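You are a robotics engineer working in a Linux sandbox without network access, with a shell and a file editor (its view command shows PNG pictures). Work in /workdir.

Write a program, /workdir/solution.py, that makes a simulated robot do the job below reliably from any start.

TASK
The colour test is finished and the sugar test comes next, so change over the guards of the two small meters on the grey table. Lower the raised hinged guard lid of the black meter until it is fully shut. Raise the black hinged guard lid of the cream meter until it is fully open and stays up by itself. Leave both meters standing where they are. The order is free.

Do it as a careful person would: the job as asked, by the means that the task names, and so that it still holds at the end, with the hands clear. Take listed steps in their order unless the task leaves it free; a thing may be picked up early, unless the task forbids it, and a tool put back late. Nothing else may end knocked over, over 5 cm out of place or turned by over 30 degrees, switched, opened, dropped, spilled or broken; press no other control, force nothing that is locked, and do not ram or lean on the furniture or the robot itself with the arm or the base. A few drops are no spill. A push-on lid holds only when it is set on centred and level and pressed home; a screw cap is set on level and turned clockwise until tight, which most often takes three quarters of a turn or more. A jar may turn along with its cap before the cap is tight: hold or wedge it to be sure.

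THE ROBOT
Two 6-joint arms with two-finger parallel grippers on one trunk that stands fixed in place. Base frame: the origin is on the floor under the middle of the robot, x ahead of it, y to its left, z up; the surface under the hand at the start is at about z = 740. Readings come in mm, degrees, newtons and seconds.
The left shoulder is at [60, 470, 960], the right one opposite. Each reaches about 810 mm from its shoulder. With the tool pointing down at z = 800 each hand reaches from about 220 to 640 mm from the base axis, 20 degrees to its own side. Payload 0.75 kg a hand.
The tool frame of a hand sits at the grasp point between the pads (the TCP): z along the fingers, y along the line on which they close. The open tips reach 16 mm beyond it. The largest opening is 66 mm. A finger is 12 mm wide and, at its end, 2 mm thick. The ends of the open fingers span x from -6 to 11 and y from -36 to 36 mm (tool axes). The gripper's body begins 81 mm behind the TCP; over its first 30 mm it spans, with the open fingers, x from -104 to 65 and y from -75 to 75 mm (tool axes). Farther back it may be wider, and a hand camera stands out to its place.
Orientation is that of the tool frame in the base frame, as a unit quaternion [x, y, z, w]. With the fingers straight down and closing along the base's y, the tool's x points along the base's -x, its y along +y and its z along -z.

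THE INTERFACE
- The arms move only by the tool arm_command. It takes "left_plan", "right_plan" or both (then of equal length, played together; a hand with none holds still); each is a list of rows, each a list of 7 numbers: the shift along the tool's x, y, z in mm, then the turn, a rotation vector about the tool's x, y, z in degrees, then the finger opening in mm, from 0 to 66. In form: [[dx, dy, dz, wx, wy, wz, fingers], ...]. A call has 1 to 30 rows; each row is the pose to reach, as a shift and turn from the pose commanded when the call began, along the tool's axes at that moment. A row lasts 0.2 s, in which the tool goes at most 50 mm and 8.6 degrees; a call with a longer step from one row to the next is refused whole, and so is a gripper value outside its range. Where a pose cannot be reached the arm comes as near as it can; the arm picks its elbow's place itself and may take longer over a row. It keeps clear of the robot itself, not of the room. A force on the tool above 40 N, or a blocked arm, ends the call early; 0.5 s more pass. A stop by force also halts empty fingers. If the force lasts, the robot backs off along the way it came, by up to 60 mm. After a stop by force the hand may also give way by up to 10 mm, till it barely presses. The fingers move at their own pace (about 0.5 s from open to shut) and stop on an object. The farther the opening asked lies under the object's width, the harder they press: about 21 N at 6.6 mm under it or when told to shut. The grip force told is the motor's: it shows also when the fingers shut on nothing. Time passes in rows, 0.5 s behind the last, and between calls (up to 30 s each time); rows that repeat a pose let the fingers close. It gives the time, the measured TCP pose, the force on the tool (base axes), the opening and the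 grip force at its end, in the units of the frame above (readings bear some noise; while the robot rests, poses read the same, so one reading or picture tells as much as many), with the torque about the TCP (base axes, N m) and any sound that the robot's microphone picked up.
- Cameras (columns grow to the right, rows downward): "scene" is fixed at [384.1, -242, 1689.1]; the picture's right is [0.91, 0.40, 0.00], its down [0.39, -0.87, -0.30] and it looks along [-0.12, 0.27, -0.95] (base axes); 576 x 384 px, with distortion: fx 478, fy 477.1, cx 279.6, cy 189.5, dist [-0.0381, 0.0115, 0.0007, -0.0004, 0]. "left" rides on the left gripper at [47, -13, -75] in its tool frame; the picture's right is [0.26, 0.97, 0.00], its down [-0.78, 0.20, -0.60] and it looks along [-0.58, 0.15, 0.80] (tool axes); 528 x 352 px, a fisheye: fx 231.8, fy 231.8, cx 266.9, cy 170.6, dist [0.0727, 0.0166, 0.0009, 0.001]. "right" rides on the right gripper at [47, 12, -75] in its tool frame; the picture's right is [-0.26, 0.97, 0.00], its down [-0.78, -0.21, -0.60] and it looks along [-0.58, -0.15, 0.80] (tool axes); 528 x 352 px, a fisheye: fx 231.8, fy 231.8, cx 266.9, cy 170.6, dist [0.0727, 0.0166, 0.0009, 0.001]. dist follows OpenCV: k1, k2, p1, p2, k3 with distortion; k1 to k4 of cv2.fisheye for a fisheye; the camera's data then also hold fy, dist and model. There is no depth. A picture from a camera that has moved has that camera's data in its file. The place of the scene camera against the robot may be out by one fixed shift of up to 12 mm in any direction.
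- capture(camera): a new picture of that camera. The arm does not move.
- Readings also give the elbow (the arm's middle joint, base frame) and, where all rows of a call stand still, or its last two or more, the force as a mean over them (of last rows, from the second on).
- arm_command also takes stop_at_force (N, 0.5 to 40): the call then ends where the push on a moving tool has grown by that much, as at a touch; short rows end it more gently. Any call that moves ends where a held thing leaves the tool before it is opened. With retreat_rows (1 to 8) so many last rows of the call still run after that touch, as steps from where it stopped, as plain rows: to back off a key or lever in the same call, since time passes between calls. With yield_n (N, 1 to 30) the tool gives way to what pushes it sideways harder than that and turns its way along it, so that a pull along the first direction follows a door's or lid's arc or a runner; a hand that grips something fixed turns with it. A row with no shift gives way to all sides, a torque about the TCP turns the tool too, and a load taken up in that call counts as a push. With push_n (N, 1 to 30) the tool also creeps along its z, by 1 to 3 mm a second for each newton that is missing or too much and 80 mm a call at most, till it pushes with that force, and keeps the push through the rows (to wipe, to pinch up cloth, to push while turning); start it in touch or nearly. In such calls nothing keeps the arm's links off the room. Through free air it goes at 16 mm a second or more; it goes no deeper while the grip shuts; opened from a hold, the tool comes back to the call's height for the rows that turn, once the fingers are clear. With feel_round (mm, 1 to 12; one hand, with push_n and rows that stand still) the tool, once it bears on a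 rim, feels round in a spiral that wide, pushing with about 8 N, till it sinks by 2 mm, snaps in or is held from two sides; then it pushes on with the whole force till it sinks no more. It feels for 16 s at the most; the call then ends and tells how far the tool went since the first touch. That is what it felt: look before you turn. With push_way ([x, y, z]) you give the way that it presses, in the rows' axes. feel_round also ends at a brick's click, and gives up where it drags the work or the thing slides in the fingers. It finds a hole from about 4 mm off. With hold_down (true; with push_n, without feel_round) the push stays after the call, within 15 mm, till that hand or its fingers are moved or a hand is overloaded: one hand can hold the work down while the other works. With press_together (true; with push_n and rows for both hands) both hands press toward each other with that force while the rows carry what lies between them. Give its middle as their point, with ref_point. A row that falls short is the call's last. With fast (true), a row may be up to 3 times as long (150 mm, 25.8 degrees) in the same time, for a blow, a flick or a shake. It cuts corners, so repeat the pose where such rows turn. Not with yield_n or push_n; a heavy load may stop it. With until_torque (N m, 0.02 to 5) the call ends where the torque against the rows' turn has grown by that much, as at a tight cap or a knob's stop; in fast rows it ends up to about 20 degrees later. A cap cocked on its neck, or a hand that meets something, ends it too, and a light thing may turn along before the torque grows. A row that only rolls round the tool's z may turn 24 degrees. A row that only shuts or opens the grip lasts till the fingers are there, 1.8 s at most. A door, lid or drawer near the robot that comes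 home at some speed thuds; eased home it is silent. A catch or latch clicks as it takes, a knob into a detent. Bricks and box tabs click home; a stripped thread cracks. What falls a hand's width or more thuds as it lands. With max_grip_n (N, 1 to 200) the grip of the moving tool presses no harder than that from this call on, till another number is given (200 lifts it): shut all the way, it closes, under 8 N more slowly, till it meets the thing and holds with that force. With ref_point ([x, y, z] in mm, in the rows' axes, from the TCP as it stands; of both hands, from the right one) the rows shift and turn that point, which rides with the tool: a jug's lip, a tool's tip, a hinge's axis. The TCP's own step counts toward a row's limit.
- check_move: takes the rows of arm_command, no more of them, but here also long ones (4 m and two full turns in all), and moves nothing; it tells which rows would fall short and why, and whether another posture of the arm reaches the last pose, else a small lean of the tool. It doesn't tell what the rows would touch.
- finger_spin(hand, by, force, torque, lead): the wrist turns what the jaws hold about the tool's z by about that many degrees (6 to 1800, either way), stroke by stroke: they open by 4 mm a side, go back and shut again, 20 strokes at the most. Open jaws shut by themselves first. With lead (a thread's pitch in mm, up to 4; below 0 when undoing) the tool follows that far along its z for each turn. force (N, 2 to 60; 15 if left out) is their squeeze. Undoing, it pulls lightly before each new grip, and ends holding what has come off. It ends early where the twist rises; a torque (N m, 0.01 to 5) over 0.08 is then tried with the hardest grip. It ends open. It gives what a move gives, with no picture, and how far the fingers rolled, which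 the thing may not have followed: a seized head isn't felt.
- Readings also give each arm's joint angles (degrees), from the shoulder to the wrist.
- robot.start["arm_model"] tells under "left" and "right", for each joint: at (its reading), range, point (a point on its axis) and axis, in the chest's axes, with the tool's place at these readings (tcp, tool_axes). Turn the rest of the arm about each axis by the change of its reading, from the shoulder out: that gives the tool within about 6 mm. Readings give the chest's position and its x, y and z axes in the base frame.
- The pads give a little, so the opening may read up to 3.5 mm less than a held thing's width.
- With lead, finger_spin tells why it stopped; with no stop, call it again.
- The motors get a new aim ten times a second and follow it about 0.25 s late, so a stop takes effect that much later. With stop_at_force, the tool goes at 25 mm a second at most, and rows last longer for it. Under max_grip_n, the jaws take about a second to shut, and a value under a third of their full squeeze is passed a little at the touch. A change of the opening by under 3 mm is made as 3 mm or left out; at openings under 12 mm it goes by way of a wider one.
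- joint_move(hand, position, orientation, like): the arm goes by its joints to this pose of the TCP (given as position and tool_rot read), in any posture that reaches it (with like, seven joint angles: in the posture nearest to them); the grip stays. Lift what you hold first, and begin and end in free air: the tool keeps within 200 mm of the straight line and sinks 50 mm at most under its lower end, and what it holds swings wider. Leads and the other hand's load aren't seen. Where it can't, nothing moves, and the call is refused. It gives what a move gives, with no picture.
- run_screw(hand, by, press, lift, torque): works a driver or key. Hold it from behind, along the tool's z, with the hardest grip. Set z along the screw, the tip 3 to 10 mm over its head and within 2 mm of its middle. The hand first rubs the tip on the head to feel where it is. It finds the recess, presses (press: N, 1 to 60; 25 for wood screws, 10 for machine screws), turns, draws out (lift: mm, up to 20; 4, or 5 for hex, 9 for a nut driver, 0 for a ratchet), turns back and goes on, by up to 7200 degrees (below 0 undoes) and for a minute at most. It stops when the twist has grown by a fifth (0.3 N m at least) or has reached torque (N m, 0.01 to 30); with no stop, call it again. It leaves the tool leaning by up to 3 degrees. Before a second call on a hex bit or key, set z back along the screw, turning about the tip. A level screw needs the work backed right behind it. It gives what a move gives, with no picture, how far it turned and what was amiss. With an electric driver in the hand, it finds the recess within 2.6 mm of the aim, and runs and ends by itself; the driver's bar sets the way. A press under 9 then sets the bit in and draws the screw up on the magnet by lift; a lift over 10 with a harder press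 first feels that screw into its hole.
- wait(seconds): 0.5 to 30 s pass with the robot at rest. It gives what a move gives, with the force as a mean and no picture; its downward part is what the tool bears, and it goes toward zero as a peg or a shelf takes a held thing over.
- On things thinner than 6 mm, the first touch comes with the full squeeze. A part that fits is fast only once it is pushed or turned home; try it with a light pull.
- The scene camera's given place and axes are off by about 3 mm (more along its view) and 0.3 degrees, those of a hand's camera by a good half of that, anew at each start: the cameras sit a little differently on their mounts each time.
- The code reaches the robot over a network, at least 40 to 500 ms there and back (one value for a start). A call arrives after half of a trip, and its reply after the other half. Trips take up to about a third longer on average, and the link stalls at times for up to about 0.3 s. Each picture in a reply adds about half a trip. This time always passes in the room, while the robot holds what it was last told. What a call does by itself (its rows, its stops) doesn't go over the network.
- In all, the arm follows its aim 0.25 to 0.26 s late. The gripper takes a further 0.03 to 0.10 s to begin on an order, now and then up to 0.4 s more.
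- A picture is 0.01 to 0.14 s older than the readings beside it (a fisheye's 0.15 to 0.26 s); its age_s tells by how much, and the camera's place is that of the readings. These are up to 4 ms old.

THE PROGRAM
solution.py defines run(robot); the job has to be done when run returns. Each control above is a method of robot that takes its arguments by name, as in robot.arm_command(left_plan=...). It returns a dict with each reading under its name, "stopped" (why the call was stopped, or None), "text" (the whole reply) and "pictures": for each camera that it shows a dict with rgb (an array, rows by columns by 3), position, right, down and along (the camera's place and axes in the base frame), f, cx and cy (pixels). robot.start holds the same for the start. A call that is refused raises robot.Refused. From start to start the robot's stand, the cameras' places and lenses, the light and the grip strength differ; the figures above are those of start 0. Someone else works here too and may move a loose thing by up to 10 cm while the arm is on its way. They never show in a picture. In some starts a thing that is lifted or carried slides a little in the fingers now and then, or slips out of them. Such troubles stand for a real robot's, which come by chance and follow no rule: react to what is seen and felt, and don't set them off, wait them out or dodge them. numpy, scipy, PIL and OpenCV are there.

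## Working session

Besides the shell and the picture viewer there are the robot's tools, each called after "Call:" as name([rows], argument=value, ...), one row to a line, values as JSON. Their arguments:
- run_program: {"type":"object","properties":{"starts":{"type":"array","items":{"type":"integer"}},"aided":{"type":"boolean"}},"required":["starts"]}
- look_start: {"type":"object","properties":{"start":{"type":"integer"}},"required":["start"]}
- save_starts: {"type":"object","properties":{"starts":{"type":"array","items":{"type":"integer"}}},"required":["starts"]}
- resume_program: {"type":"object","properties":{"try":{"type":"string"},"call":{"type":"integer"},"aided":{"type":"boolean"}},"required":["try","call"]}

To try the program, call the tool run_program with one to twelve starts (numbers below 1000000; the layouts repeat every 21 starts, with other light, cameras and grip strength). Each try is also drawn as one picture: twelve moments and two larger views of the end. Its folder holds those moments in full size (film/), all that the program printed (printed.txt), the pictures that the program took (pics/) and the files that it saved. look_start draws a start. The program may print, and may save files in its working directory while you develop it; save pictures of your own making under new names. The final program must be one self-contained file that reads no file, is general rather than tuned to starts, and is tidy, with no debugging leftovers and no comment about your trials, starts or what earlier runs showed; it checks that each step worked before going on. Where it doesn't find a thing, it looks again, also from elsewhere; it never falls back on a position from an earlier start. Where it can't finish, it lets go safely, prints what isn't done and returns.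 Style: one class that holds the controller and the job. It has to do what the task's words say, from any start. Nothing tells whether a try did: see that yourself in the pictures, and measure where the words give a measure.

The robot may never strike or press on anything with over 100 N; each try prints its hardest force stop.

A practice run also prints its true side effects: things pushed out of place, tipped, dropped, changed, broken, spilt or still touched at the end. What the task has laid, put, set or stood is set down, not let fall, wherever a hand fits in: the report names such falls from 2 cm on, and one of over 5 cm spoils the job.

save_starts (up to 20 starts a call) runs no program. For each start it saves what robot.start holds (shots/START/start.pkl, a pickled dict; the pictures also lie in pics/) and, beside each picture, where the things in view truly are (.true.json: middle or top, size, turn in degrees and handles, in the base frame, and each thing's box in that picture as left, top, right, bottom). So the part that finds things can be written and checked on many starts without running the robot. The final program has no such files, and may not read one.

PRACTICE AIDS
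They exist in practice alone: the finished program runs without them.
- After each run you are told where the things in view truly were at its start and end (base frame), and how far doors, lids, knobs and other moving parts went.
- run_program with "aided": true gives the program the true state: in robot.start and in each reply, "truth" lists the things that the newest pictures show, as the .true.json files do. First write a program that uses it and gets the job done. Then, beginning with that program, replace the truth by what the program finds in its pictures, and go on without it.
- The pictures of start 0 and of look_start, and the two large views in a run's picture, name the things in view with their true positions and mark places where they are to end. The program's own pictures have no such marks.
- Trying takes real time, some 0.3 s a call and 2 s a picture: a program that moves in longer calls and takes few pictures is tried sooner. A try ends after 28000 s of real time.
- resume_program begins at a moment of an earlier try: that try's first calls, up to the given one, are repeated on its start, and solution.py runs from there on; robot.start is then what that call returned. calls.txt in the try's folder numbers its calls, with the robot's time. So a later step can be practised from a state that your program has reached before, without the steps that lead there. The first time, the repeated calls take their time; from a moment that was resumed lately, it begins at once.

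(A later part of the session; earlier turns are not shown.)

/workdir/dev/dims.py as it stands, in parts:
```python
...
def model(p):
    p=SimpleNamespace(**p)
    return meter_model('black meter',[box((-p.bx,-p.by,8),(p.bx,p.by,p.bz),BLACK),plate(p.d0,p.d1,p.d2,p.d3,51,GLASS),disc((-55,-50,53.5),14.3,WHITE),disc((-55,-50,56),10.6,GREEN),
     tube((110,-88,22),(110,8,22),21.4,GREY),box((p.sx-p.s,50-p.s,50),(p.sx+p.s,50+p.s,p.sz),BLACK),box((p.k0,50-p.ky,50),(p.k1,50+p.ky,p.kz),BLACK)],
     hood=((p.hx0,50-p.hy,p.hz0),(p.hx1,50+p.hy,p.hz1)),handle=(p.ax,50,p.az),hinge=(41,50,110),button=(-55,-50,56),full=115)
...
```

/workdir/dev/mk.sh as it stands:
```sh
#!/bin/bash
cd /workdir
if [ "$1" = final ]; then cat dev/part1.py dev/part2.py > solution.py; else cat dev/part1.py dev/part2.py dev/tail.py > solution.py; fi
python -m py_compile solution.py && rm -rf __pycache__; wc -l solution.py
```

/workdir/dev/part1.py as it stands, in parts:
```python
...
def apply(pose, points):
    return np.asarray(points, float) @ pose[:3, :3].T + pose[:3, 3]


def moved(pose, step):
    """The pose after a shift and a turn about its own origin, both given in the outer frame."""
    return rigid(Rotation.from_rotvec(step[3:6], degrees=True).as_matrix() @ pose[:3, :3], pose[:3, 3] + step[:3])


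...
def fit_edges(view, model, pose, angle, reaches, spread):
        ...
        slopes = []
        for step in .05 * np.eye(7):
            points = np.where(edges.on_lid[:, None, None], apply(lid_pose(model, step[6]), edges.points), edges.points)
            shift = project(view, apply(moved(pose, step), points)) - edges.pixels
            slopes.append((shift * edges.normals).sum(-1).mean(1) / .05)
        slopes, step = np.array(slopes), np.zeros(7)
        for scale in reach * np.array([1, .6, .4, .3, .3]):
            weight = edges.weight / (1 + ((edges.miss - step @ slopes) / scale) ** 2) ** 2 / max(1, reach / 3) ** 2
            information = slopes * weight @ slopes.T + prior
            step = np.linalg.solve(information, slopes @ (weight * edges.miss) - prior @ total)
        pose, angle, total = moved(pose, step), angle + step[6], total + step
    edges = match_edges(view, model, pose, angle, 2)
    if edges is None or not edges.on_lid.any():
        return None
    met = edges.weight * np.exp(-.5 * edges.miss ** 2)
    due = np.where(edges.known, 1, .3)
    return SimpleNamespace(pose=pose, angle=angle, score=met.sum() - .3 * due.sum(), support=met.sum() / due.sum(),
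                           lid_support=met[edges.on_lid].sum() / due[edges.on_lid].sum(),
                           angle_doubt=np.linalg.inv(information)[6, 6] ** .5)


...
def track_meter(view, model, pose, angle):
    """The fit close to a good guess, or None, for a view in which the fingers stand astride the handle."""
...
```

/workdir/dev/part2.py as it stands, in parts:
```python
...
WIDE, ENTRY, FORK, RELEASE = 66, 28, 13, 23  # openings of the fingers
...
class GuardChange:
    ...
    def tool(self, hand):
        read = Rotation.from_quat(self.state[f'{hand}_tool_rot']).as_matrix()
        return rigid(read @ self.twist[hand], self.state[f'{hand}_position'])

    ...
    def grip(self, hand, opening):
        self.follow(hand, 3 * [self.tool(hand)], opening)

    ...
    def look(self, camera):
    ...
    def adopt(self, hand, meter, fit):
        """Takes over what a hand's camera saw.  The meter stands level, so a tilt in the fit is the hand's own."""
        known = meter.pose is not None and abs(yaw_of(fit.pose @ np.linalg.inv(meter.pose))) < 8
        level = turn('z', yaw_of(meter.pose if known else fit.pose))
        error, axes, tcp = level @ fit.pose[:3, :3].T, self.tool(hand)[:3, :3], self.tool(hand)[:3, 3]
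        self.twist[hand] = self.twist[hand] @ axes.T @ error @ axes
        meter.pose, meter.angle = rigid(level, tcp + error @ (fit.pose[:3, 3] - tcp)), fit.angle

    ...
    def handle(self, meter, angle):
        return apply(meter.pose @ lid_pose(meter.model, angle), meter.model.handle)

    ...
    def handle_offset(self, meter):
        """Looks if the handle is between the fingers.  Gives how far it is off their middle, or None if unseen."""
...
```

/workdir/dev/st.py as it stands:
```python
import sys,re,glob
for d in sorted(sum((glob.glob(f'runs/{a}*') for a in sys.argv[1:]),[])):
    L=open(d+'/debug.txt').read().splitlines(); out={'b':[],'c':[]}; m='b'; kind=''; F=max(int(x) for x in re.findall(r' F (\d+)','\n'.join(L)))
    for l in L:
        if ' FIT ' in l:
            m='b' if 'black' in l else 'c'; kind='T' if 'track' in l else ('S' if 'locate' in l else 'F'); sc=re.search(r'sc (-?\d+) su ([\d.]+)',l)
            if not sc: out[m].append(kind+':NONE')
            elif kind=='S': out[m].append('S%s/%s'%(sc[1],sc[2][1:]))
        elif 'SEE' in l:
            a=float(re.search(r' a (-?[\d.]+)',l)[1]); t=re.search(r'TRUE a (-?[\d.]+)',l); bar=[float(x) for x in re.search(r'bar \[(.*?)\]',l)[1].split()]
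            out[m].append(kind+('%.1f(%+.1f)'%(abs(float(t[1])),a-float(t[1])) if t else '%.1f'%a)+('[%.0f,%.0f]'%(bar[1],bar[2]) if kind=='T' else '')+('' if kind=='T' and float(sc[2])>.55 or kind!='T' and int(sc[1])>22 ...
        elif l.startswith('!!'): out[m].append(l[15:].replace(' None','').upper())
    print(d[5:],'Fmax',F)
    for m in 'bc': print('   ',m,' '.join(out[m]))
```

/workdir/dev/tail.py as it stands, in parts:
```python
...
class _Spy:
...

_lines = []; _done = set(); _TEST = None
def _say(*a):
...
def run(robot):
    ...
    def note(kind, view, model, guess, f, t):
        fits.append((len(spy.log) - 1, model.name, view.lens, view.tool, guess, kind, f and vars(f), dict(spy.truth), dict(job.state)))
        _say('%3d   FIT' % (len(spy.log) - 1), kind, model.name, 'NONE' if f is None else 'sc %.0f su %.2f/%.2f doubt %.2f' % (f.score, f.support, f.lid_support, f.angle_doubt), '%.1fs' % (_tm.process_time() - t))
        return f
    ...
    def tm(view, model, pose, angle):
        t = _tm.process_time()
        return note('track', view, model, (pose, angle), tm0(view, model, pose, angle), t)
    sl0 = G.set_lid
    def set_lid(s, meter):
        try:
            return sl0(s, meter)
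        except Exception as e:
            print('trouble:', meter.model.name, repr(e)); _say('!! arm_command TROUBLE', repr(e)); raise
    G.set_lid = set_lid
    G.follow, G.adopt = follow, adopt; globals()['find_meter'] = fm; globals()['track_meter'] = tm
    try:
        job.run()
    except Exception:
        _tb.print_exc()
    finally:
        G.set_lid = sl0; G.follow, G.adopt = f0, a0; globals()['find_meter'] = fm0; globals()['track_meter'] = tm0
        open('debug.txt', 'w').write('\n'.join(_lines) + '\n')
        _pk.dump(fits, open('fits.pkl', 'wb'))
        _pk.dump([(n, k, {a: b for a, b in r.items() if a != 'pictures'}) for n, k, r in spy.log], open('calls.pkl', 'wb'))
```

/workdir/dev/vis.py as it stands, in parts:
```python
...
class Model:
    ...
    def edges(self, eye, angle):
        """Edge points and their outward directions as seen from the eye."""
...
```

View /workdir/runs/011_start43/film.png

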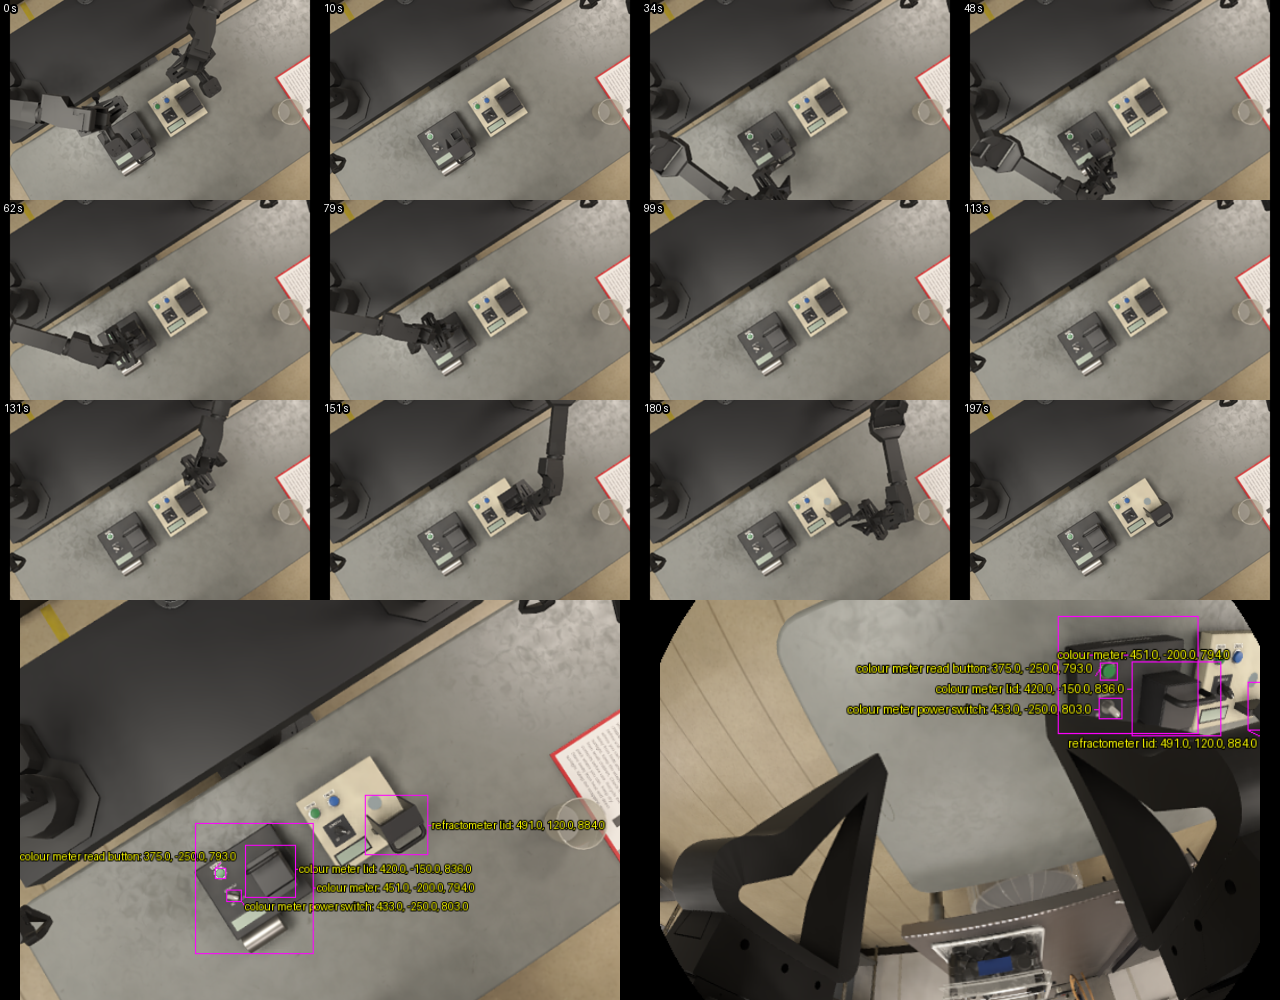

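```bash
cd /workdir; dev/mk.sh final; sed -n '/^# -* the job/,$p' solution.py; awk 'length>120{print FILENAME": "FNR": "length}' solution.py; python -m pyflakes solution.py 2>&1 | head; grep -n "angle_doubt\|model.hood\|hood=" solution.py
```

```text
659 solution.py
# ---------------------------------------------------------------- the job

SIDE = {'left': 1, 'right': -1}
SLACK = np.array([.13, 1.1, 0, .55, .18, .32, .2])  # how far friction holds each joint behind its command
WRIST = 200  # from the TCP back to the wrist
REACH = 576  # from the shoulder to the wrist at most; in a straighter arm, friction reads as a large force
CLEAR_Z = 1040  # a hand at this height passes over everything
FINGERS_DOWN = np.diag([-1.0, 1.0, -1.0])
WIDE, ENTRY, FORK, RELEASE = 66, 28, 13, 23  # openings of the fingers
LEAN = 20, 30  # of the hand along the hinge toward its own shoulder, at a shut and at an open lid
PITCH = 17, -20  # of the hand round the hinge likewise; above 0 the fingers point to the meter's back
DEPTH = 1, 4  # of the handle beyond the TCP likewise
FAR, NEAR = 105, 70  # how far back from the handle the hand stands to look
HOME = 1.5  # a lid this near to its stop counts as being there


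class GuardChange:
    def __init__(self, robot):
        self.robot = robot
        self.state = robot.start
        self.arms = robot.start['arm_model']
        self.lag = {hand: np.zeros(7) for hand in SIDE}  # joint commands less joint readings
        self.twist = {hand: np.eye(3) for hand in SIDE}  # a hand's true orientation in the frame that is read

    # ---- moving

    def tool(self, hand):
        read = Rotation.from_quat(self.state[f'{hand}_tool_rot']).as_matrix()
        return rigid(read @ self.twist[hand], self.state[f'{hand}_position'])

    def as_read(self, hand, pose):
        return pose @ rigid(self.twist[hand].T)

    def shoulder(self, hand):
        return np.add(self.arms[hand]['point'][1], self.state['chest position'])

    def jacobian(self, hand, joints):
        arm, pose, axes, points = self.arms[hand], np.eye(4), [], []
        for axis, point, change in zip(arm['axis'], arm['point'], joints - arm['at']):
            axes.append(pose[:3, :3] @ axis)
            points.append(apply(pose, point))
            rotation = Rotation.from_rotvec(np.multiply(axis, change), degrees=True).as_matrix()
            pose = pose @ rigid(rotation, point - rotation @ point)
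        return np.c_[np.radians(np.cross(axes, apply(pose, arm['tcp']) - points)), axes].T

    def follow(self, hand, path, opening):
        """One call through these poses, each joint being led by as much as its friction will hold it back."""
        joints = np.array(self.state[f'{hand}_joint angles'])
        last, lead, rows = self.as_read(hand, self.tool(hand)), self.lag[hand], []
        jacobian = self.jacobian(hand, joints)
        from_command = np.linalg.inv(moved(last, jacobian @ lead))
        for pose in [self.as_read(hand, pose) for pose in path]:
            change = np.linalg.pinv(jacobian, 1e-3) @ step_between(last, pose)
            joints, last, lead = joints + change, pose, np.clip(lead + 10 * change, -SLACK, SLACK)
            jacobian = self.jacobian(hand, joints)
            aim = from_command @ moved(pose, jacobian @ lead)
            rows.append(np.r_[aim[:3, 3], Rotation.from_matrix(aim[:3, :3]).as_rotvec(degrees=True), opening].tolist())
        self.state = self.robot.arm_command(**{f'{hand}_plan': rows + 2 * rows[-1:]})
        short = np.linalg.pinv(jacobian, 1e-3) @ step_between(self.as_read(hand, self.tool(hand)), last)
        self.lag[hand] = np.clip(lead + short, -SLACK, SLACK)
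        if self.state['stopped']:
            raise RuntimeError(f'the {hand} arm was stopped: {self.state["stopped"]}')

    def go(self, hand, goal, opening, stride=20, within=10):
        """Moves straight to a pose by `stride` mm a row, and corrects till it is `within` so many mm.

        A miss along the line on which the fingers close counts in full, one in the other directions less.
        """
        for _ in range(5):
            start = self.tool(hand)
            step = step_between(start, goal)
            count = int(max(np.linalg.norm(step[:3]) / stride, np.linalg.norm(step[3:]) / 4)) + 1
            self.follow(hand, [moved(start, step * k / count) for k in range(1, min(count, 28) + 1)], opening)
            miss = np.linalg.norm(step_between(np.eye(4), np.linalg.inv(goal) @ self.tool(hand)) * (.4, 1, .5, 1, 1, 1))
            if miss < within:
                return
        if miss > 2 * within:
            raise RuntimeError(f'the {hand} hand does not get where it should')

    def grip(self, hand, opening):
        self.follow(hand, 3 * [self.tool(hand)], opening)

    def in_reach(self, hand, pose):
        return np.linalg.norm(apply(self.as_read(hand, pose), (0, 0, -WRIST)) - self.shoulder(hand)) < REACH

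    def lifted(self, hand, pose):
        """The pose raised to the clear height, and drawn in toward the shoulder if the arm needs that."""
        pose = rigid(pose[:3, :3], (*pose[:2, 3], max(pose[2, 3], CLEAR_Z)))
        while not self.in_reach(hand, pose):
            pose[:2, 3] += 5 * unit(self.shoulder(hand)[:2] - pose[:2, 3])
        return pose

    def travel(self, hand, goal, within=10):
        """Goes to a pose by way of the clear height."""
        if self.tool(hand)[2, 3] < CLEAR_Z - 20:
            opening = min(self.state[f'{hand}_gripper_width'], WIDE)
            self.go(hand, self.lifted(hand, self.tool(hand)), opening, within=20)
        if goal[2, 3] < CLEAR_Z:
            self.go(hand, self.lifted(hand, goal), WIDE, within=20)
        self.go(hand, goal, WIDE, within=within)

    def park(self, hand):
        self.travel(hand, rigid(FINGERS_DOWN, (300, SIDE[hand] * 480, 1080)), within=20)

    # ---- looking

    def look(self, camera):
        picture = dict(self.robot.capture(camera=camera)['pictures'][camera])
        if camera == 'scene':
            return make_view(picture)
        tool = self.tool(camera)
        error = tool[:3, :3] @ self.twist[camera] @ tool[:3, :3].T
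        picture.update({axis: error @ picture[axis] for axis in ('right', 'down', 'along')},
                       position=tool[:3, 3] + error @ (picture['position'] - tool[:3, 3]))
        return make_view(picture, tool, self.state[f'{camera}_gripper_width'])

    def adopt(self, hand, meter, fit):
        """Takes over what a hand's camera saw.  The meter stands level, so a tilt in the fit is the hand's own."""
        known = meter.pose is not None and abs(yaw_of(fit.pose @ np.linalg.inv(meter.pose))) < 8
        level = turn('z', yaw_of(meter.pose if known else fit.pose))
        error, axes, tcp = level @ fit.pose[:3, :3].T, self.tool(hand)[:3, :3], self.tool(hand)[:3, 3]
        self.twist[hand] = self.twist[hand] @ axes.T @ error @ axes
        meter.pose, meter.angle = rigid(level, tcp + error @ (fit.pose[:3, 3] - tcp)), fit.angle

    def locate(self, meter):
        """Finds a meter anywhere: in the scene camera's picture, else with each hand's camera from several places."""
        model, meter.pose = meter.model, None
        for hand in SIDE:
            self.park(hand)
        view = self.look('scene')
        if fit := find_meter(view, model, guesses_anywhere(view, model)):
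            meter.pose, meter.angle = rigid(turn('z', yaw_of(fit.pose)), (*fit.pose[:2, 3], TABLE_Z)), fit.angle
            return
        for hand in sorted(SIDE, key=lambda hand: hand != meter.hand):
            for x, y in ((310, 240), (330, 60), (420, 170), (310, 400), (420, 350), (310, -50)):
                self.travel(hand, rigid(FINGERS_DOWN, (x, SIDE[hand] * y, 1050)), within=20)
                view = self.look(hand)
                if fit := find_meter(view, model, guesses_anywhere(view, model)):
                    self.adopt(hand, meter, fit)
                    break
            self.park(hand)
            if meter.pose is not None:
                return
        raise RuntimeError('the meter is not to be seen')

    def observe(self, meter):
        """Updates a meter from its hand's camera.  Gives how far its handle is from where it was thought to be."""
        handle = self.handle(meter, meter.angle)
        fit = find_meter(self.look(meter.hand), meter.model, guesses_near(meter.pose, meter.angle))
        if fit is None:
            return np.inf
        self.adopt(meter.hand, meter, fit)
        return np.linalg.norm(self.handle(meter, meter.angle) - handle)

    # ---- working a lid

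    def handle(self, meter, angle):
        return apply(meter.pose @ lid_pose(meter.model, angle), meter.model.handle)

    def fork_pose(self, meter, angle, back=0):
        """The hand's pose with the fingers astride the handle at this lid angle, or so far back from there."""
        handle = self.handle(meter, angle)
        side = np.sign((self.shoulder(meter.hand) - handle) @ meter.pose[:3, 1])
        lean, best_pitch, depth = (np.interp(angle, (0, meter.model.full), ends) for ends in (LEAN, PITCH, DEPTH))
        leaning = turn('x', -side * lean) @ turn('z', side * 90) @ FINGERS_DOWN
        for pitch in np.arange(best_pitch, 40, .25):
            rotation = meter.pose[:3, :3] @ turn('y', -pitch) @ leaning
            pose = rigid(rotation, handle - (back + depth) * rotation[:, 2])
            if self.in_reach(meter.hand, pose):
                return pose
        raise RuntimeError('the handle is out of reach')

    def approach(self, meter):
        """Brings the nearer hand close over the handle, and has it see the meter twice on the way."""
        for _ in range(4):
            if meter.pose is None:
                self.locate(meter)
            handle = self.handle(meter, meter.angle)
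            hand = min(SIDE, key=lambda hand: np.linalg.norm(self.shoulder(hand) - handle))
            if hand != meter.hand:
                self.park(meter.hand)
                meter.hand = hand
            self.travel(hand, self.fork_pose(meter, meter.angle, FAR))
            surprise = self.observe(meter)
            if surprise < 40:
                self.go(hand, self.fork_pose(meter, meter.angle, NEAR), WIDE, stride=10, within=5)
                surprise = self.observe(meter)
                if surprise < 12:
                    return
            if surprise == np.inf:
                meter.pose = None
        raise RuntimeError('the hand cannot make the meter out')

    def take_handle(self, meter):
        hand = meter.hand
        self.grip(hand, ENTRY)
        self.go(hand, self.fork_pose(meter, meter.angle, 32), ENTRY, stride=6, within=2.5)
        self.go(hand, self.fork_pose(meter, meter.angle), ENTRY, stride=4, within=2.5)
        self.grip(hand, FORK)

    def handle_offset(self, meter):
        """Looks if the handle is between the fingers.  Gives how far it is off their middle, or None if unseen."""
        fit = track_meter(self.look(meter.hand), meter.model, meter.pose, meter.angle)
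        if fit is None:
            return None
        self.adopt(meter.hand, meter, fit)
        _, across, ahead = apply(np.linalg.inv(self.tool(meter.hand)), self.handle(meter, meter.angle))
        if abs(across) > 10 or ahead > 15:
            raise RuntimeError('the handle is not between the fingers')
        return across

    def to_go(self, meter):
        """The angle that the lid still has to turn."""
        return meter.way * (meter.goal - meter.angle)

    def swing(self, meter):
        """Leads the lid to its stop in stages, looking before each how far it has come, and eases it home."""
        offset, pushes = 0, 0
        for _ in range(10):
            if (seen := self.handle_offset(meter)) is not None:
                offset = seen
            to_go = self.to_go(meter)
            if (pushes and to_go < HOME) or pushes == 2:
                return
            pushes += to_go < 16
            sweep, pace = (max(to_go, 0) + 3, .7) if pushes else (min(to_go - 10, 27), 2.5)
            angles = meter.angle + meter.way * np.linspace(0, sweep, min(int(sweep / pace) + 2, 29))
            arc = [self.fork_pose(meter, angle) @ rigid(shift=(0, -offset, 0)) for angle in angles]
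            stray = step_between(arc[0], self.tool(meter.hand))
            path = [moved(pose, stray * share) for pose, share in zip(arc, np.linspace(1, 0, len(arc)))]
            self.follow(meter.hand, path[1:], FORK)
            meter.angle = np.clip(angles[-1], 0, meter.model.full)
        raise RuntimeError('the lid does not come to its stop')

    def let_go(self, meter):
        """Opens the fingers a little, draws them straight back, and opens them wide once they are clear of the lid.

        The hand goes on a little the lid's way as they part, so that neither finger turns the lid back.
        """
        hand, pose = meter.hand, self.tool(meter.hand)
        onward = (self.handle(meter, meter.angle + meter.way) - self.handle(meter, meter.angle)) @ pose[:3, 1]
        parting = [pose @ rigid(shift=(0, np.sign(onward) * shift, 0)) for shift in range(4)]
        self.follow(hand, parting, RELEASE)
        pose = parting[-1]
        for back in (8, 20, 40, NEAR):
            self.go(hand, pose @ rigid(shift=(0, 0, -back)), RELEASE, stride=5, within=4)
        self.grip(hand, WIDE)

    def set_lid(self, meter):
        """Brings a lid to its goal, and sees that it stays there with the hand clear."""
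        self.approach(meter)
        if self.to_go(meter) <= HOME:
            return
        try:
            self.take_handle(meter)
            self.swing(meter)
        finally:
            self.let_go(meter)
        if self.observe(meter) == np.inf:
            raise RuntimeError('the lid cannot be seen to be at its stop')
        if self.to_go(meter) > HOME:
            raise RuntimeError(f'the lid stands {self.to_go(meter):.0f} degrees short of its stop')

    def persist(self, step, subject):
        """Tries a step up to four times.  Gives what was in its way the last time, or None if it worked."""
        for _ in range(4):
            try:
                return step(subject)
            except (RuntimeError, self.robot.Refused) as error:
                trouble = error
        return trouble

    def run(self):
        for model, verb, goal, way, hand in ((BLACK_METER, 'shut', 0, -1, 'right'),
                                             (CREAM_METER, 'open', CREAM_METER.full, 1, 'left')):
            meter = SimpleNamespace(model=model, goal=goal, way=way, hand=hand, pose=None, angle=None)
            if trouble := self.persist(self.set_lid, meter):
                print(f'Not done: the lid of the {model.name} is not seen to be fully {verb}, as {trouble}.')
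            else:
                print(f'The lid of the {model.name} is fully {verb}.')
            if trouble := self.persist(self.park, meter.hand):
                print(f'Not done: the {meter.hand} hand is not parked, as {trouble}.')


def run(robot):
    GuardChange(robot).run()
python3.13: No module named pyflakes
113:    return SimpleNamespace(name=name, hood=np.array(hood), handle=np.array(handle, float), hinge=np.array(hinge, float),
124:    hood=((-39.8, 15.5, 52), (37.2, 84.5, 110.7)), handle=(-25.6, 50, 143.5), hinge=(41, 50, 110),
131:    hood=((-47, 10.7, 47), (45.4, 89.3, 88)), handle=(-30, 50, 121), hinge=(46, 50, 87),
305:                           angle_doubt=np.linalg.inv(information)[6, 6] ** .5)
```

```bash
cd /workdir; python - <<'E'
s=open('dev/part2.py').read()
def rep(a,b):
    global s
    assert s.count(a)==1,(a,s.count(a))
    s=s.replace(a,b)
rep("WIDE, ENTRY, FORK, RELEASE = 66, 28, 13, 23 ","WIDE, ENTRY, RELEASE, FORK, PINCH = 66, 28, 23, 13, 6 ")
a=s.index('    def handle_offset'); b=s.index('    def to_go')
s=s[:a]+'''    def feels_handle(self, hand):
        self.grip(hand, PINCH)
        held = self.state[f'{hand}_finger_force'] > 2
        self.grip(hand, FORK)
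        return held

    def check_fork(self, meter):
        """Makes sure that the handle is between the fingers, by sight or else by touch.  Gives how far off centre."""
        if fit := track_meter(self.look(meter.hand), meter.model, meter.pose, meter.angle):
            self.adopt(meter.hand, meter, fit)
        _, across, ahead = apply(np.linalg.inv(self.tool(meter.hand)), self.handle(meter, meter.angle))
        seen = fit and abs(across) < 10 and ahead < 15
        if not (seen or self.feels_handle(meter.hand)):
            raise RuntimeError('the handle is not between the fingers')
        return across

'''+s[b:]
rep("""        offset, pushes = 0, 0
        for _ in range(10):
            if (seen := self.handle_offset(meter)) is not None:
                offset = seen
            to_go = self.to_go(meter)
""","""        pushes = 0
        for _ in range(10):
            offset = self.check_fork(meter)
            to_go = self.to_go(meter)
""")
open('dev/part2.py','w').write(s)
E
```

```text
(no output)
```

```bash
cd /workdir; python - <<'E'
s=open('dev/part2.py').read()
def rep(a,b):
    global s
    assert s.count(a)==1,(a,s.count(a))
    s=s.replace(a,b)
a=s.index('    def feels_handle'); b=s.index('    def to_go')
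s=s[:a]+'''    def check_fork(self, meter, offset):
        """Makes sure that the handle is between the fingers, by sight or else by a light pinch.

        Gives how far it is seen to lie off their middle, or the `offset` known so far if it is only felt.
        """
        hand = meter.hand
        if fit := track_meter(self.look(hand), meter.model, meter.pose, meter.angle):
            self.adopt(hand, meter, fit)
            _, offset, ahead = apply(np.linalg.inv(self.tool(hand)), self.handle(meter, meter.angle))
            held = abs(offset) < 10 and ahead < 15
        else:
            self.grip(hand, PINCH)
            held = self.state[f'{hand}_finger_force'] > 2
            self.grip(hand, FORK)
        if not held:
            raise RuntimeError('the handle is not between the fingers')
        return offset

'''+s[b:]
rep("""        pushes = 0
        for _ in range(10):
            offset = self.check_fork(meter)
""","""        offset, pushes = 0, 0
        for _ in range(10):
            offset = self.check_fork(meter, offset)
""")
open('dev/part2.py','w').write(s)

s=open('dev/part1.py').read()
rep("""    return SimpleNamespace(name=name, hood=np.array(hood), handle=np.array(handle, float), hinge=np.array(hinge, float),
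                           button=np.array(button, float), full=full, points=points, tangents=tangents, radii=radii,
                           on_lid=on_lid, solids=[(*solid, lid) for part, lid in parts for solid in part[0]])
""","""    return SimpleNamespace(name=name, handle=np.array(handle, float), hinge=np.array(hinge, float), full=full,
                           button=np.array(button, float), points=points, tangents=tangents, radii=radii,
                           on_lid=on_lid, solids=[(*solid, lid) for part, lid in parts for solid in part[0]])
""")
rep("""            information = slopes * weight @ slopes.T + prior
            step = np.linalg.solve(information, slopes @ (weight * edges.miss) - prior @ total)
""","""            step = np.linalg.solve(slopes * weight @ slopes.T + prior, slopes @ (weight * edges.miss) - prior @ total)
""")
rep(""" / due[edges.on_lid].sum(),
                           angle_doubt=np.linalg.inv(information)[6, 6] ** .5)""",""" / due[edges.on_lid].sum())""")
open('dev/part1.py','w').write(s)

s=open('dev/tail.py').read()
rep("su %.2f/%.2f doubt %.2f' % (f.score, f.support, f.lid_support, f.angle_doubt)","su %.2f/%.2f' % (f.score, f.support, f.lid_support)")
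rep("        return note('track', view,","""        if _TEST == 'blind':
            return None
        return note('track', view,""")
rep("    G.set_lid = set_lid\n","""    G.set_lid = set_lid
    th0 = G.take_handle
    def take_handle(s, meter):
        if _TEST == 'blind' and meter.model.name not in _done:
            _done.add(meter.model.name); meter.pose = moved(meter.pose, np.array([0, 0, 28, 0, 0, 0.]))
        th0(s, meter)
    G.take_handle = take_handle
""")
open('dev/tail.py','w').write(s)
E
dev/mk.sh; sed -i "s/_TEST = None/_TEST = 'blind'/" solution.py
```

```text
753 solution.py
```

Call:
run_program(starts=[16,45,46], aided=true)

```text
start 16: the program ran to its end; ended at 263 s after 131 calls; force stops 0; side effects: none; picture: runs/012_start16/film.png
truly, at the start (base frame, mm): colour meter lid middle [430.0, -150.0, 903.0], turned to 115.0 degrees (shut 0.0, open 115.0); refractometer lid middle [368.0, 120.0, 820.0], turned to -0.0 degrees (shut 0.0, open 110.0); colour meter power switch middle [383.0, -250.0, 803.0], turned to 0.0 degrees (shut 0.0, open 90.0); colour meter read button middle [325.0, -250.0, 793.0], slid to -0.0 (shut 0.0, open 4.0); refractometer zero button middle [328.0, 45.0, 788.0], slid to -0.0 (shut 0.0, open 4.0); refractometer read button middle [328.0, -5.0, 788.0], slid to -0.0 (shut 0.0, open 4.0); refractometer power switch middle [390.0, 20.0, 798.0], turned to 0.0 degrees (shut 0.0, open 90.0); colour meter middle [401.0, -200.0, 794.0], turned -90.0 degrees; refractometer middle [380.0, 70.0, 783.0], turned -90.0 degrees
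truly, at the end (base frame, mm): colour meter lid middle [365.0, -149.0, 836.0], turned to -0.0 degrees (shut 0.0, open 115.0); refractometer lid middle [440.0, 120.0, 884.0], turned to 110.0 degrees (shut 0.0, open 110.0); colour meter read button middle [323.0, -250.0, 793.0], slid to -0.0 (shut 0.0, open 4.0); colour meter power switch middle [381.0, -249.0, 803.0], turned to 0.0 degrees (shut 0.0, open 90.0); colour meter middle [398.0, -198.0, 794.0], turned -89.0 degrees
truly, parts that move: colour meter lid turns from 0 (shut) to 115 (open) degrees: 115 at the start, -0 to 115 on the way, -0 at the end; refractometer lid turns from 0 (shut) to 110 (open) degrees: -0 at the start, -0 to 110 on the way, 110 at the end; colour meter power switch turns from 0 (shut) to 90 (open) degrees: 0 at the start, 0 to 0 on the way, 0 at the end; colour meter read button slides from 0 (shut) to 4 (open) mm: -0 at the start, -0 to -0 on the way, -0 at the end; refractometer zero button slides from 0 (shut) to 4 (open) mm: -0 at the start, -0 to -0 on the way, -0 at the end; refractometer read button slides from 0 (shut) to 4 (open) mm: -0 at the start, -0 to -0 on the way, -0 at the end; refractometer power switch turns from 0 (shut) to 90 (open) degrees: 0 at the start, 0 to 0 on the way, 0 at the end
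trouble: black meter RuntimeError('the handle is not between the fingers')
The lid of the black meter is fully shut.
trouble: cream meter RuntimeError('the handle is not between the fingers')
The lid of the cream meter is fully open.

start 45: the program ran to its end; ended at 308 s after 129 calls; force stops 0; side effects: none; picture: runs/012_start45/film.png
truly, at the start (base frame, mm): colour meter lid middle [430.0, -200.0, 903.0], turned to 115.0 degrees (shut 0.0, open 115.0); refractometer lid middle [368.0, 70.0, 820.0], turned to -0.0 degrees (shut 0.0, open 110.0); refractometer zero button middle [328.0, -5.0, 788.0], slid to -0.0 (shut 0.0, open 4.0); colour meter power switch middle [383.0, -300.0, 803.0], turned to 0.0 degrees (shut 0.0, open 90.0); colour meter read button middle [325.0, -300.0, 793.0], slid to -0.0 (shut 0.0, open 4.0); refractometer power switch middle [390.0, -30.0, 798.0], turned to 0.0 degrees (shut 0.0, open 90.0); refractometer read button middle [328.0, -55.0, 788.0], slid to -0.0 (shut 0.0, open 4.0); refractometer middle [380.0, 20.0, 783.0], turned -90.0 degrees; colour meter middle [401.0, -250.0, 794.0], turned -90.0 degrees
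truly, at the end (base frame, mm): colour meter lid middle [369.0, -199.0, 836.0], turned to -0.0 degrees (shut 0.0, open 115.0); refractometer lid middle [444.0, 70.0, 884.0], turned to 110.0 degrees (shut 0.0, open 110.0); colour meter read button middle [325.0, -299.0, 793.0], slid to -0.0 (shut 0.0, open 4.0); colour meter power switch middle [383.0, -299.0, 803.0], turned to 0.0 degrees (shut 0.0, open 90.0); colour meter middle [401.0, -249.0, 794.0], turned -90.0 degrees
truly, parts that move: colour meter lid turns from 0 (shut) to 115 (open) degrees: 115 at the start, -0 to 115 on the way, -0 at the end; refractometer lid turns from 0 (shut) to 110 (open) degrees: -0 at the start, -0 to 110 on the way, 110 at the end; refractometer zero button slides from 0 (shut) to 4 (open) mm: -0 at the start, -0 to -0 on the way, -0 at the end; colour meter power switch turns from 0 (shut) to 90 (open) degrees: 0 at the start, 0 to 0 on the way, 0 at the end; colour meter read button slides from 0 (shut) to 4 (open) mm: -0 at the start, -0 to -0 on the way, -0 at the end; refractometer power switch turns from 0 (shut) to 90 (open) degrees: 0 at the start, 0 to 0 on the way, 0 at the end; refractometer read button slides from 0 (shut) to 4 (open) mm: -0 at the start, -0 to -0 on the way, -0 at the end
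trouble: black meter RuntimeError('the handle is not between the fingers')
The lid of the black meter is fully shut.
trouble: cream meter RuntimeError('the handle is not between the fingers')
The lid of the cream meter is fully open.

start 46: the program ran to its end; ended at 260 s after 134 calls; force stops 0; side effects: none; picture: runs/012_start46/film.png
truly, at the start (base frame, mm): colour meter lid middle [480.0, -150.0, 903.0], turned to 115.0 degrees (shut 0.0, open 115.0); refractometer lid middle [418.0, 120.0, 820.0], turned to -0.0 degrees (shut 0.0, open 110.0); refractometer zero button middle [378.0, 45.0, 788.0], slid to -0.0 (shut 0.0, open 4.0); refractometer read button middle [378.0, -5.0, 788.0], slid to -0.0 (shut 0.0, open 4.0); refractometer power switch middle [440.0, 20.0, 798.0], turned to 0.0 degrees (shut 0.0, open 90.0); refractometer middle [430.0, 70.0, 783.0], turned -90.0 degrees
truly, at the end (base frame, mm): colour meter lid middle [419.0, -150.0, 836.0], turned to -0.0 degrees (shut 0.0, open 115.0); refractometer lid middle [490.0, 120.0, 884.0], turned to 110.0 degrees (shut 0.0, open 110.0); colour meter read button middle [375.0, -250.0, 793.0], slid to -0.0 (shut 0.0, open 4.0); colour meter power switch middle [433.0, -250.0, 803.0], turned to 0.0 degrees (shut 0.0, open 90.0); colour meter middle [451.0, -200.0, 794.0], turned -90.0 degrees
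truly, parts that move: colour meter lid turns from 0 (shut) to 115 (open) degrees: 115 at the start, -0 to 115 on the way, -0 at the end; refractometer lid turns from 0 (shut) to 110 (open) degrees: -0 at the start, -0 to 110 on the way, 110 at the end; refractometer zero button slides from 0 (shut) to 4 (open) mm: -0 at the start, -0 to -0 on the way, -0 at the end; refractometer read button slides from 0 (shut) to 4 (open) mm: -0 at the start, -0 to -0 on the way, -0 at the end; refractometer power switch turns from 0 (shut) to 90 (open) degrees: 0 at the start, 0 to 0 on the way, 0 at the end; colour meter read button slides from 0 (shut) to 4 (open) mm: -0 at the start, -0 to -0 on the way, -0 at the end; colour meter power switch turns from 0 (shut) to 90 (open) degrees: 0 at the start, 0 to 0 on the way, 0 at the end
trouble: black meter RuntimeError('the handle is not between the fingers')
The lid of the black meter is fully shut.
trouble: cream meter RuntimeError('the handle is not between the fingers')
The lid of the cream meter is fully open.
```

```bash
cd /workdir; python dev/st.py 012; for d in runs/012*; do echo $d $(grep 'check_fork' $d/debug.txt | sed 's/.* w \([0-9.]*\) \([0-9.]*\) J.*/\1:\2/' | tr '\n' ' '); done
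```

```text
012_start16 Fmax 29
    b S45/.78 F115.0(+0.2) F115.0(+0.6) TROUBLE RUNTIMEERROR('THE HANDLE IS NOT BETWEEN THE FINGERS') F113.7(+0.2) F113.7(+0.4) THUD F0.0(+0.2)
    c S85/.86 F0.0(+0.0) F0.0(-0.3) TROUBLE RUNTIMEERROR('THE HANDLE IS NOT BETWEEN THE FINGERS') F0.0(+0.1) F0.0(-0.8) F110.0(-0.6)
012_start45 Fmax 34
    b S39/.69 F115.0(-0.5) F115.0(+0.4) TROUBLE RUNTIMEERROR('THE HANDLE IS NOT BETWEEN THE FINGERS') F112.3(+0.1) F112.3(+0.6) F0.0(+0.1)
    c S84/.85 F0.0(-1.3) F0.0(-1.7) TROUBLE RUNTIMEERROR('THE HANDLE IS NOT BETWEEN THE FINGERS') F0.0(+0.0) F0.0(-1.3) F110.0(-1.2)
012_start46 Fmax 32
    b S44/.67 F115.0(-0.4) F115.0(-1.1) TROUBLE RUNTIMEERROR('THE HANDLE IS NOT BETWEEN THE FINGERS') F113.9(-0.2) F113.9(-0.6) F0.0(+0.6)
    c S77/.84 F0.0(-1.6) F0.0(-1.7) TROUBLE RUNTIMEERROR('THE HANDLE IS NOT BETWEEN THE FINGERS') F0.0(-3.3) F0.0(-1.4) F110.0(-0.3)
runs/012_start16 6.0:0.1 13.0:0.0 7.2:3.3 13.0:0.0 7.2:21.8 13.2:0.2 9.0:16.4 13.0:0.5 9.5:12.8 12.8:0.1 9.5:13.0 12.8:0.6 8.2:4.1 14.2:1.9 6.0:0.1 13.0:0.1 9.0:16.6 13.2:0.3 9.5:12.5 12.8:0.2 9.5:13.1 12.8:0.2 9.5:12.7 12.5:0.5 9.5:12.2 12.5:0.1 9.5:15.9 13.2:2.2
runs/012_start45 5.9:0.1 13.0:0.0 9.6:16.5 12.4:0.4 9.6:15.1 12.7:0.0 9.6:16.2 12.4:0.0 9.6:16.1 13.6:0.1 9.6:16.4 13.6:1.1 9.0:21.1 13.6:1.7 5.9:0.1 13.0:0.1 6.8:26.7 13.0:0.4 7.8:6.0 12.7:0.0 9.0:21.5 13.0:0.0 9.6:16.4 12.4:0.0 9.6:16.3 12.4:0.1 7.8:2.7 12.7:1.2
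runs/012_start46 6.0:0.1 12.8:0.0 9.6:21.3 13.6:0.0 9.6:21.1 13.6:0.1 9.6:20.6 13.6:0.2 9.6:20.6 13.6:0.0 9.6:21.2 13.6:0.4 9.6:20.6 13.6:0.1 6.0:0.1 12.8:0.0 6.8:27.0 12.8:0.1 9.6:19.8 13.6:0.5 9.6:19.9 13.6:0.3 9.6:21.8 13.6:1.0 9.6:21.4 13.6:0.0 9.6:20.6 13.6:0.5
```

```bash
cd /workdir; sed -i "s/_finger_force'\] > 2/_finger_force'] > 1/" dev/part2.py; dev/mk.sh final; grep -n "open(\|pickle\|truth\|_TEST\|^class \|print(" solution.py; awk 'length>120{print FNR": "length}' solution.py; md5sum solution.py
```

```text
663 solution.py
388:class GuardChange:
655:                print(f'Not done: the lid of the {model.name} is not seen to be fully {verb}, as {trouble}.')
657:                print(f'The lid of the {model.name} is fully {verb}.')
659:                print(f'Not done: the {meter.hand} hand is not parked, as {trouble}.')
70e3bd76e60741e26e69582652d30109  solution.py
```

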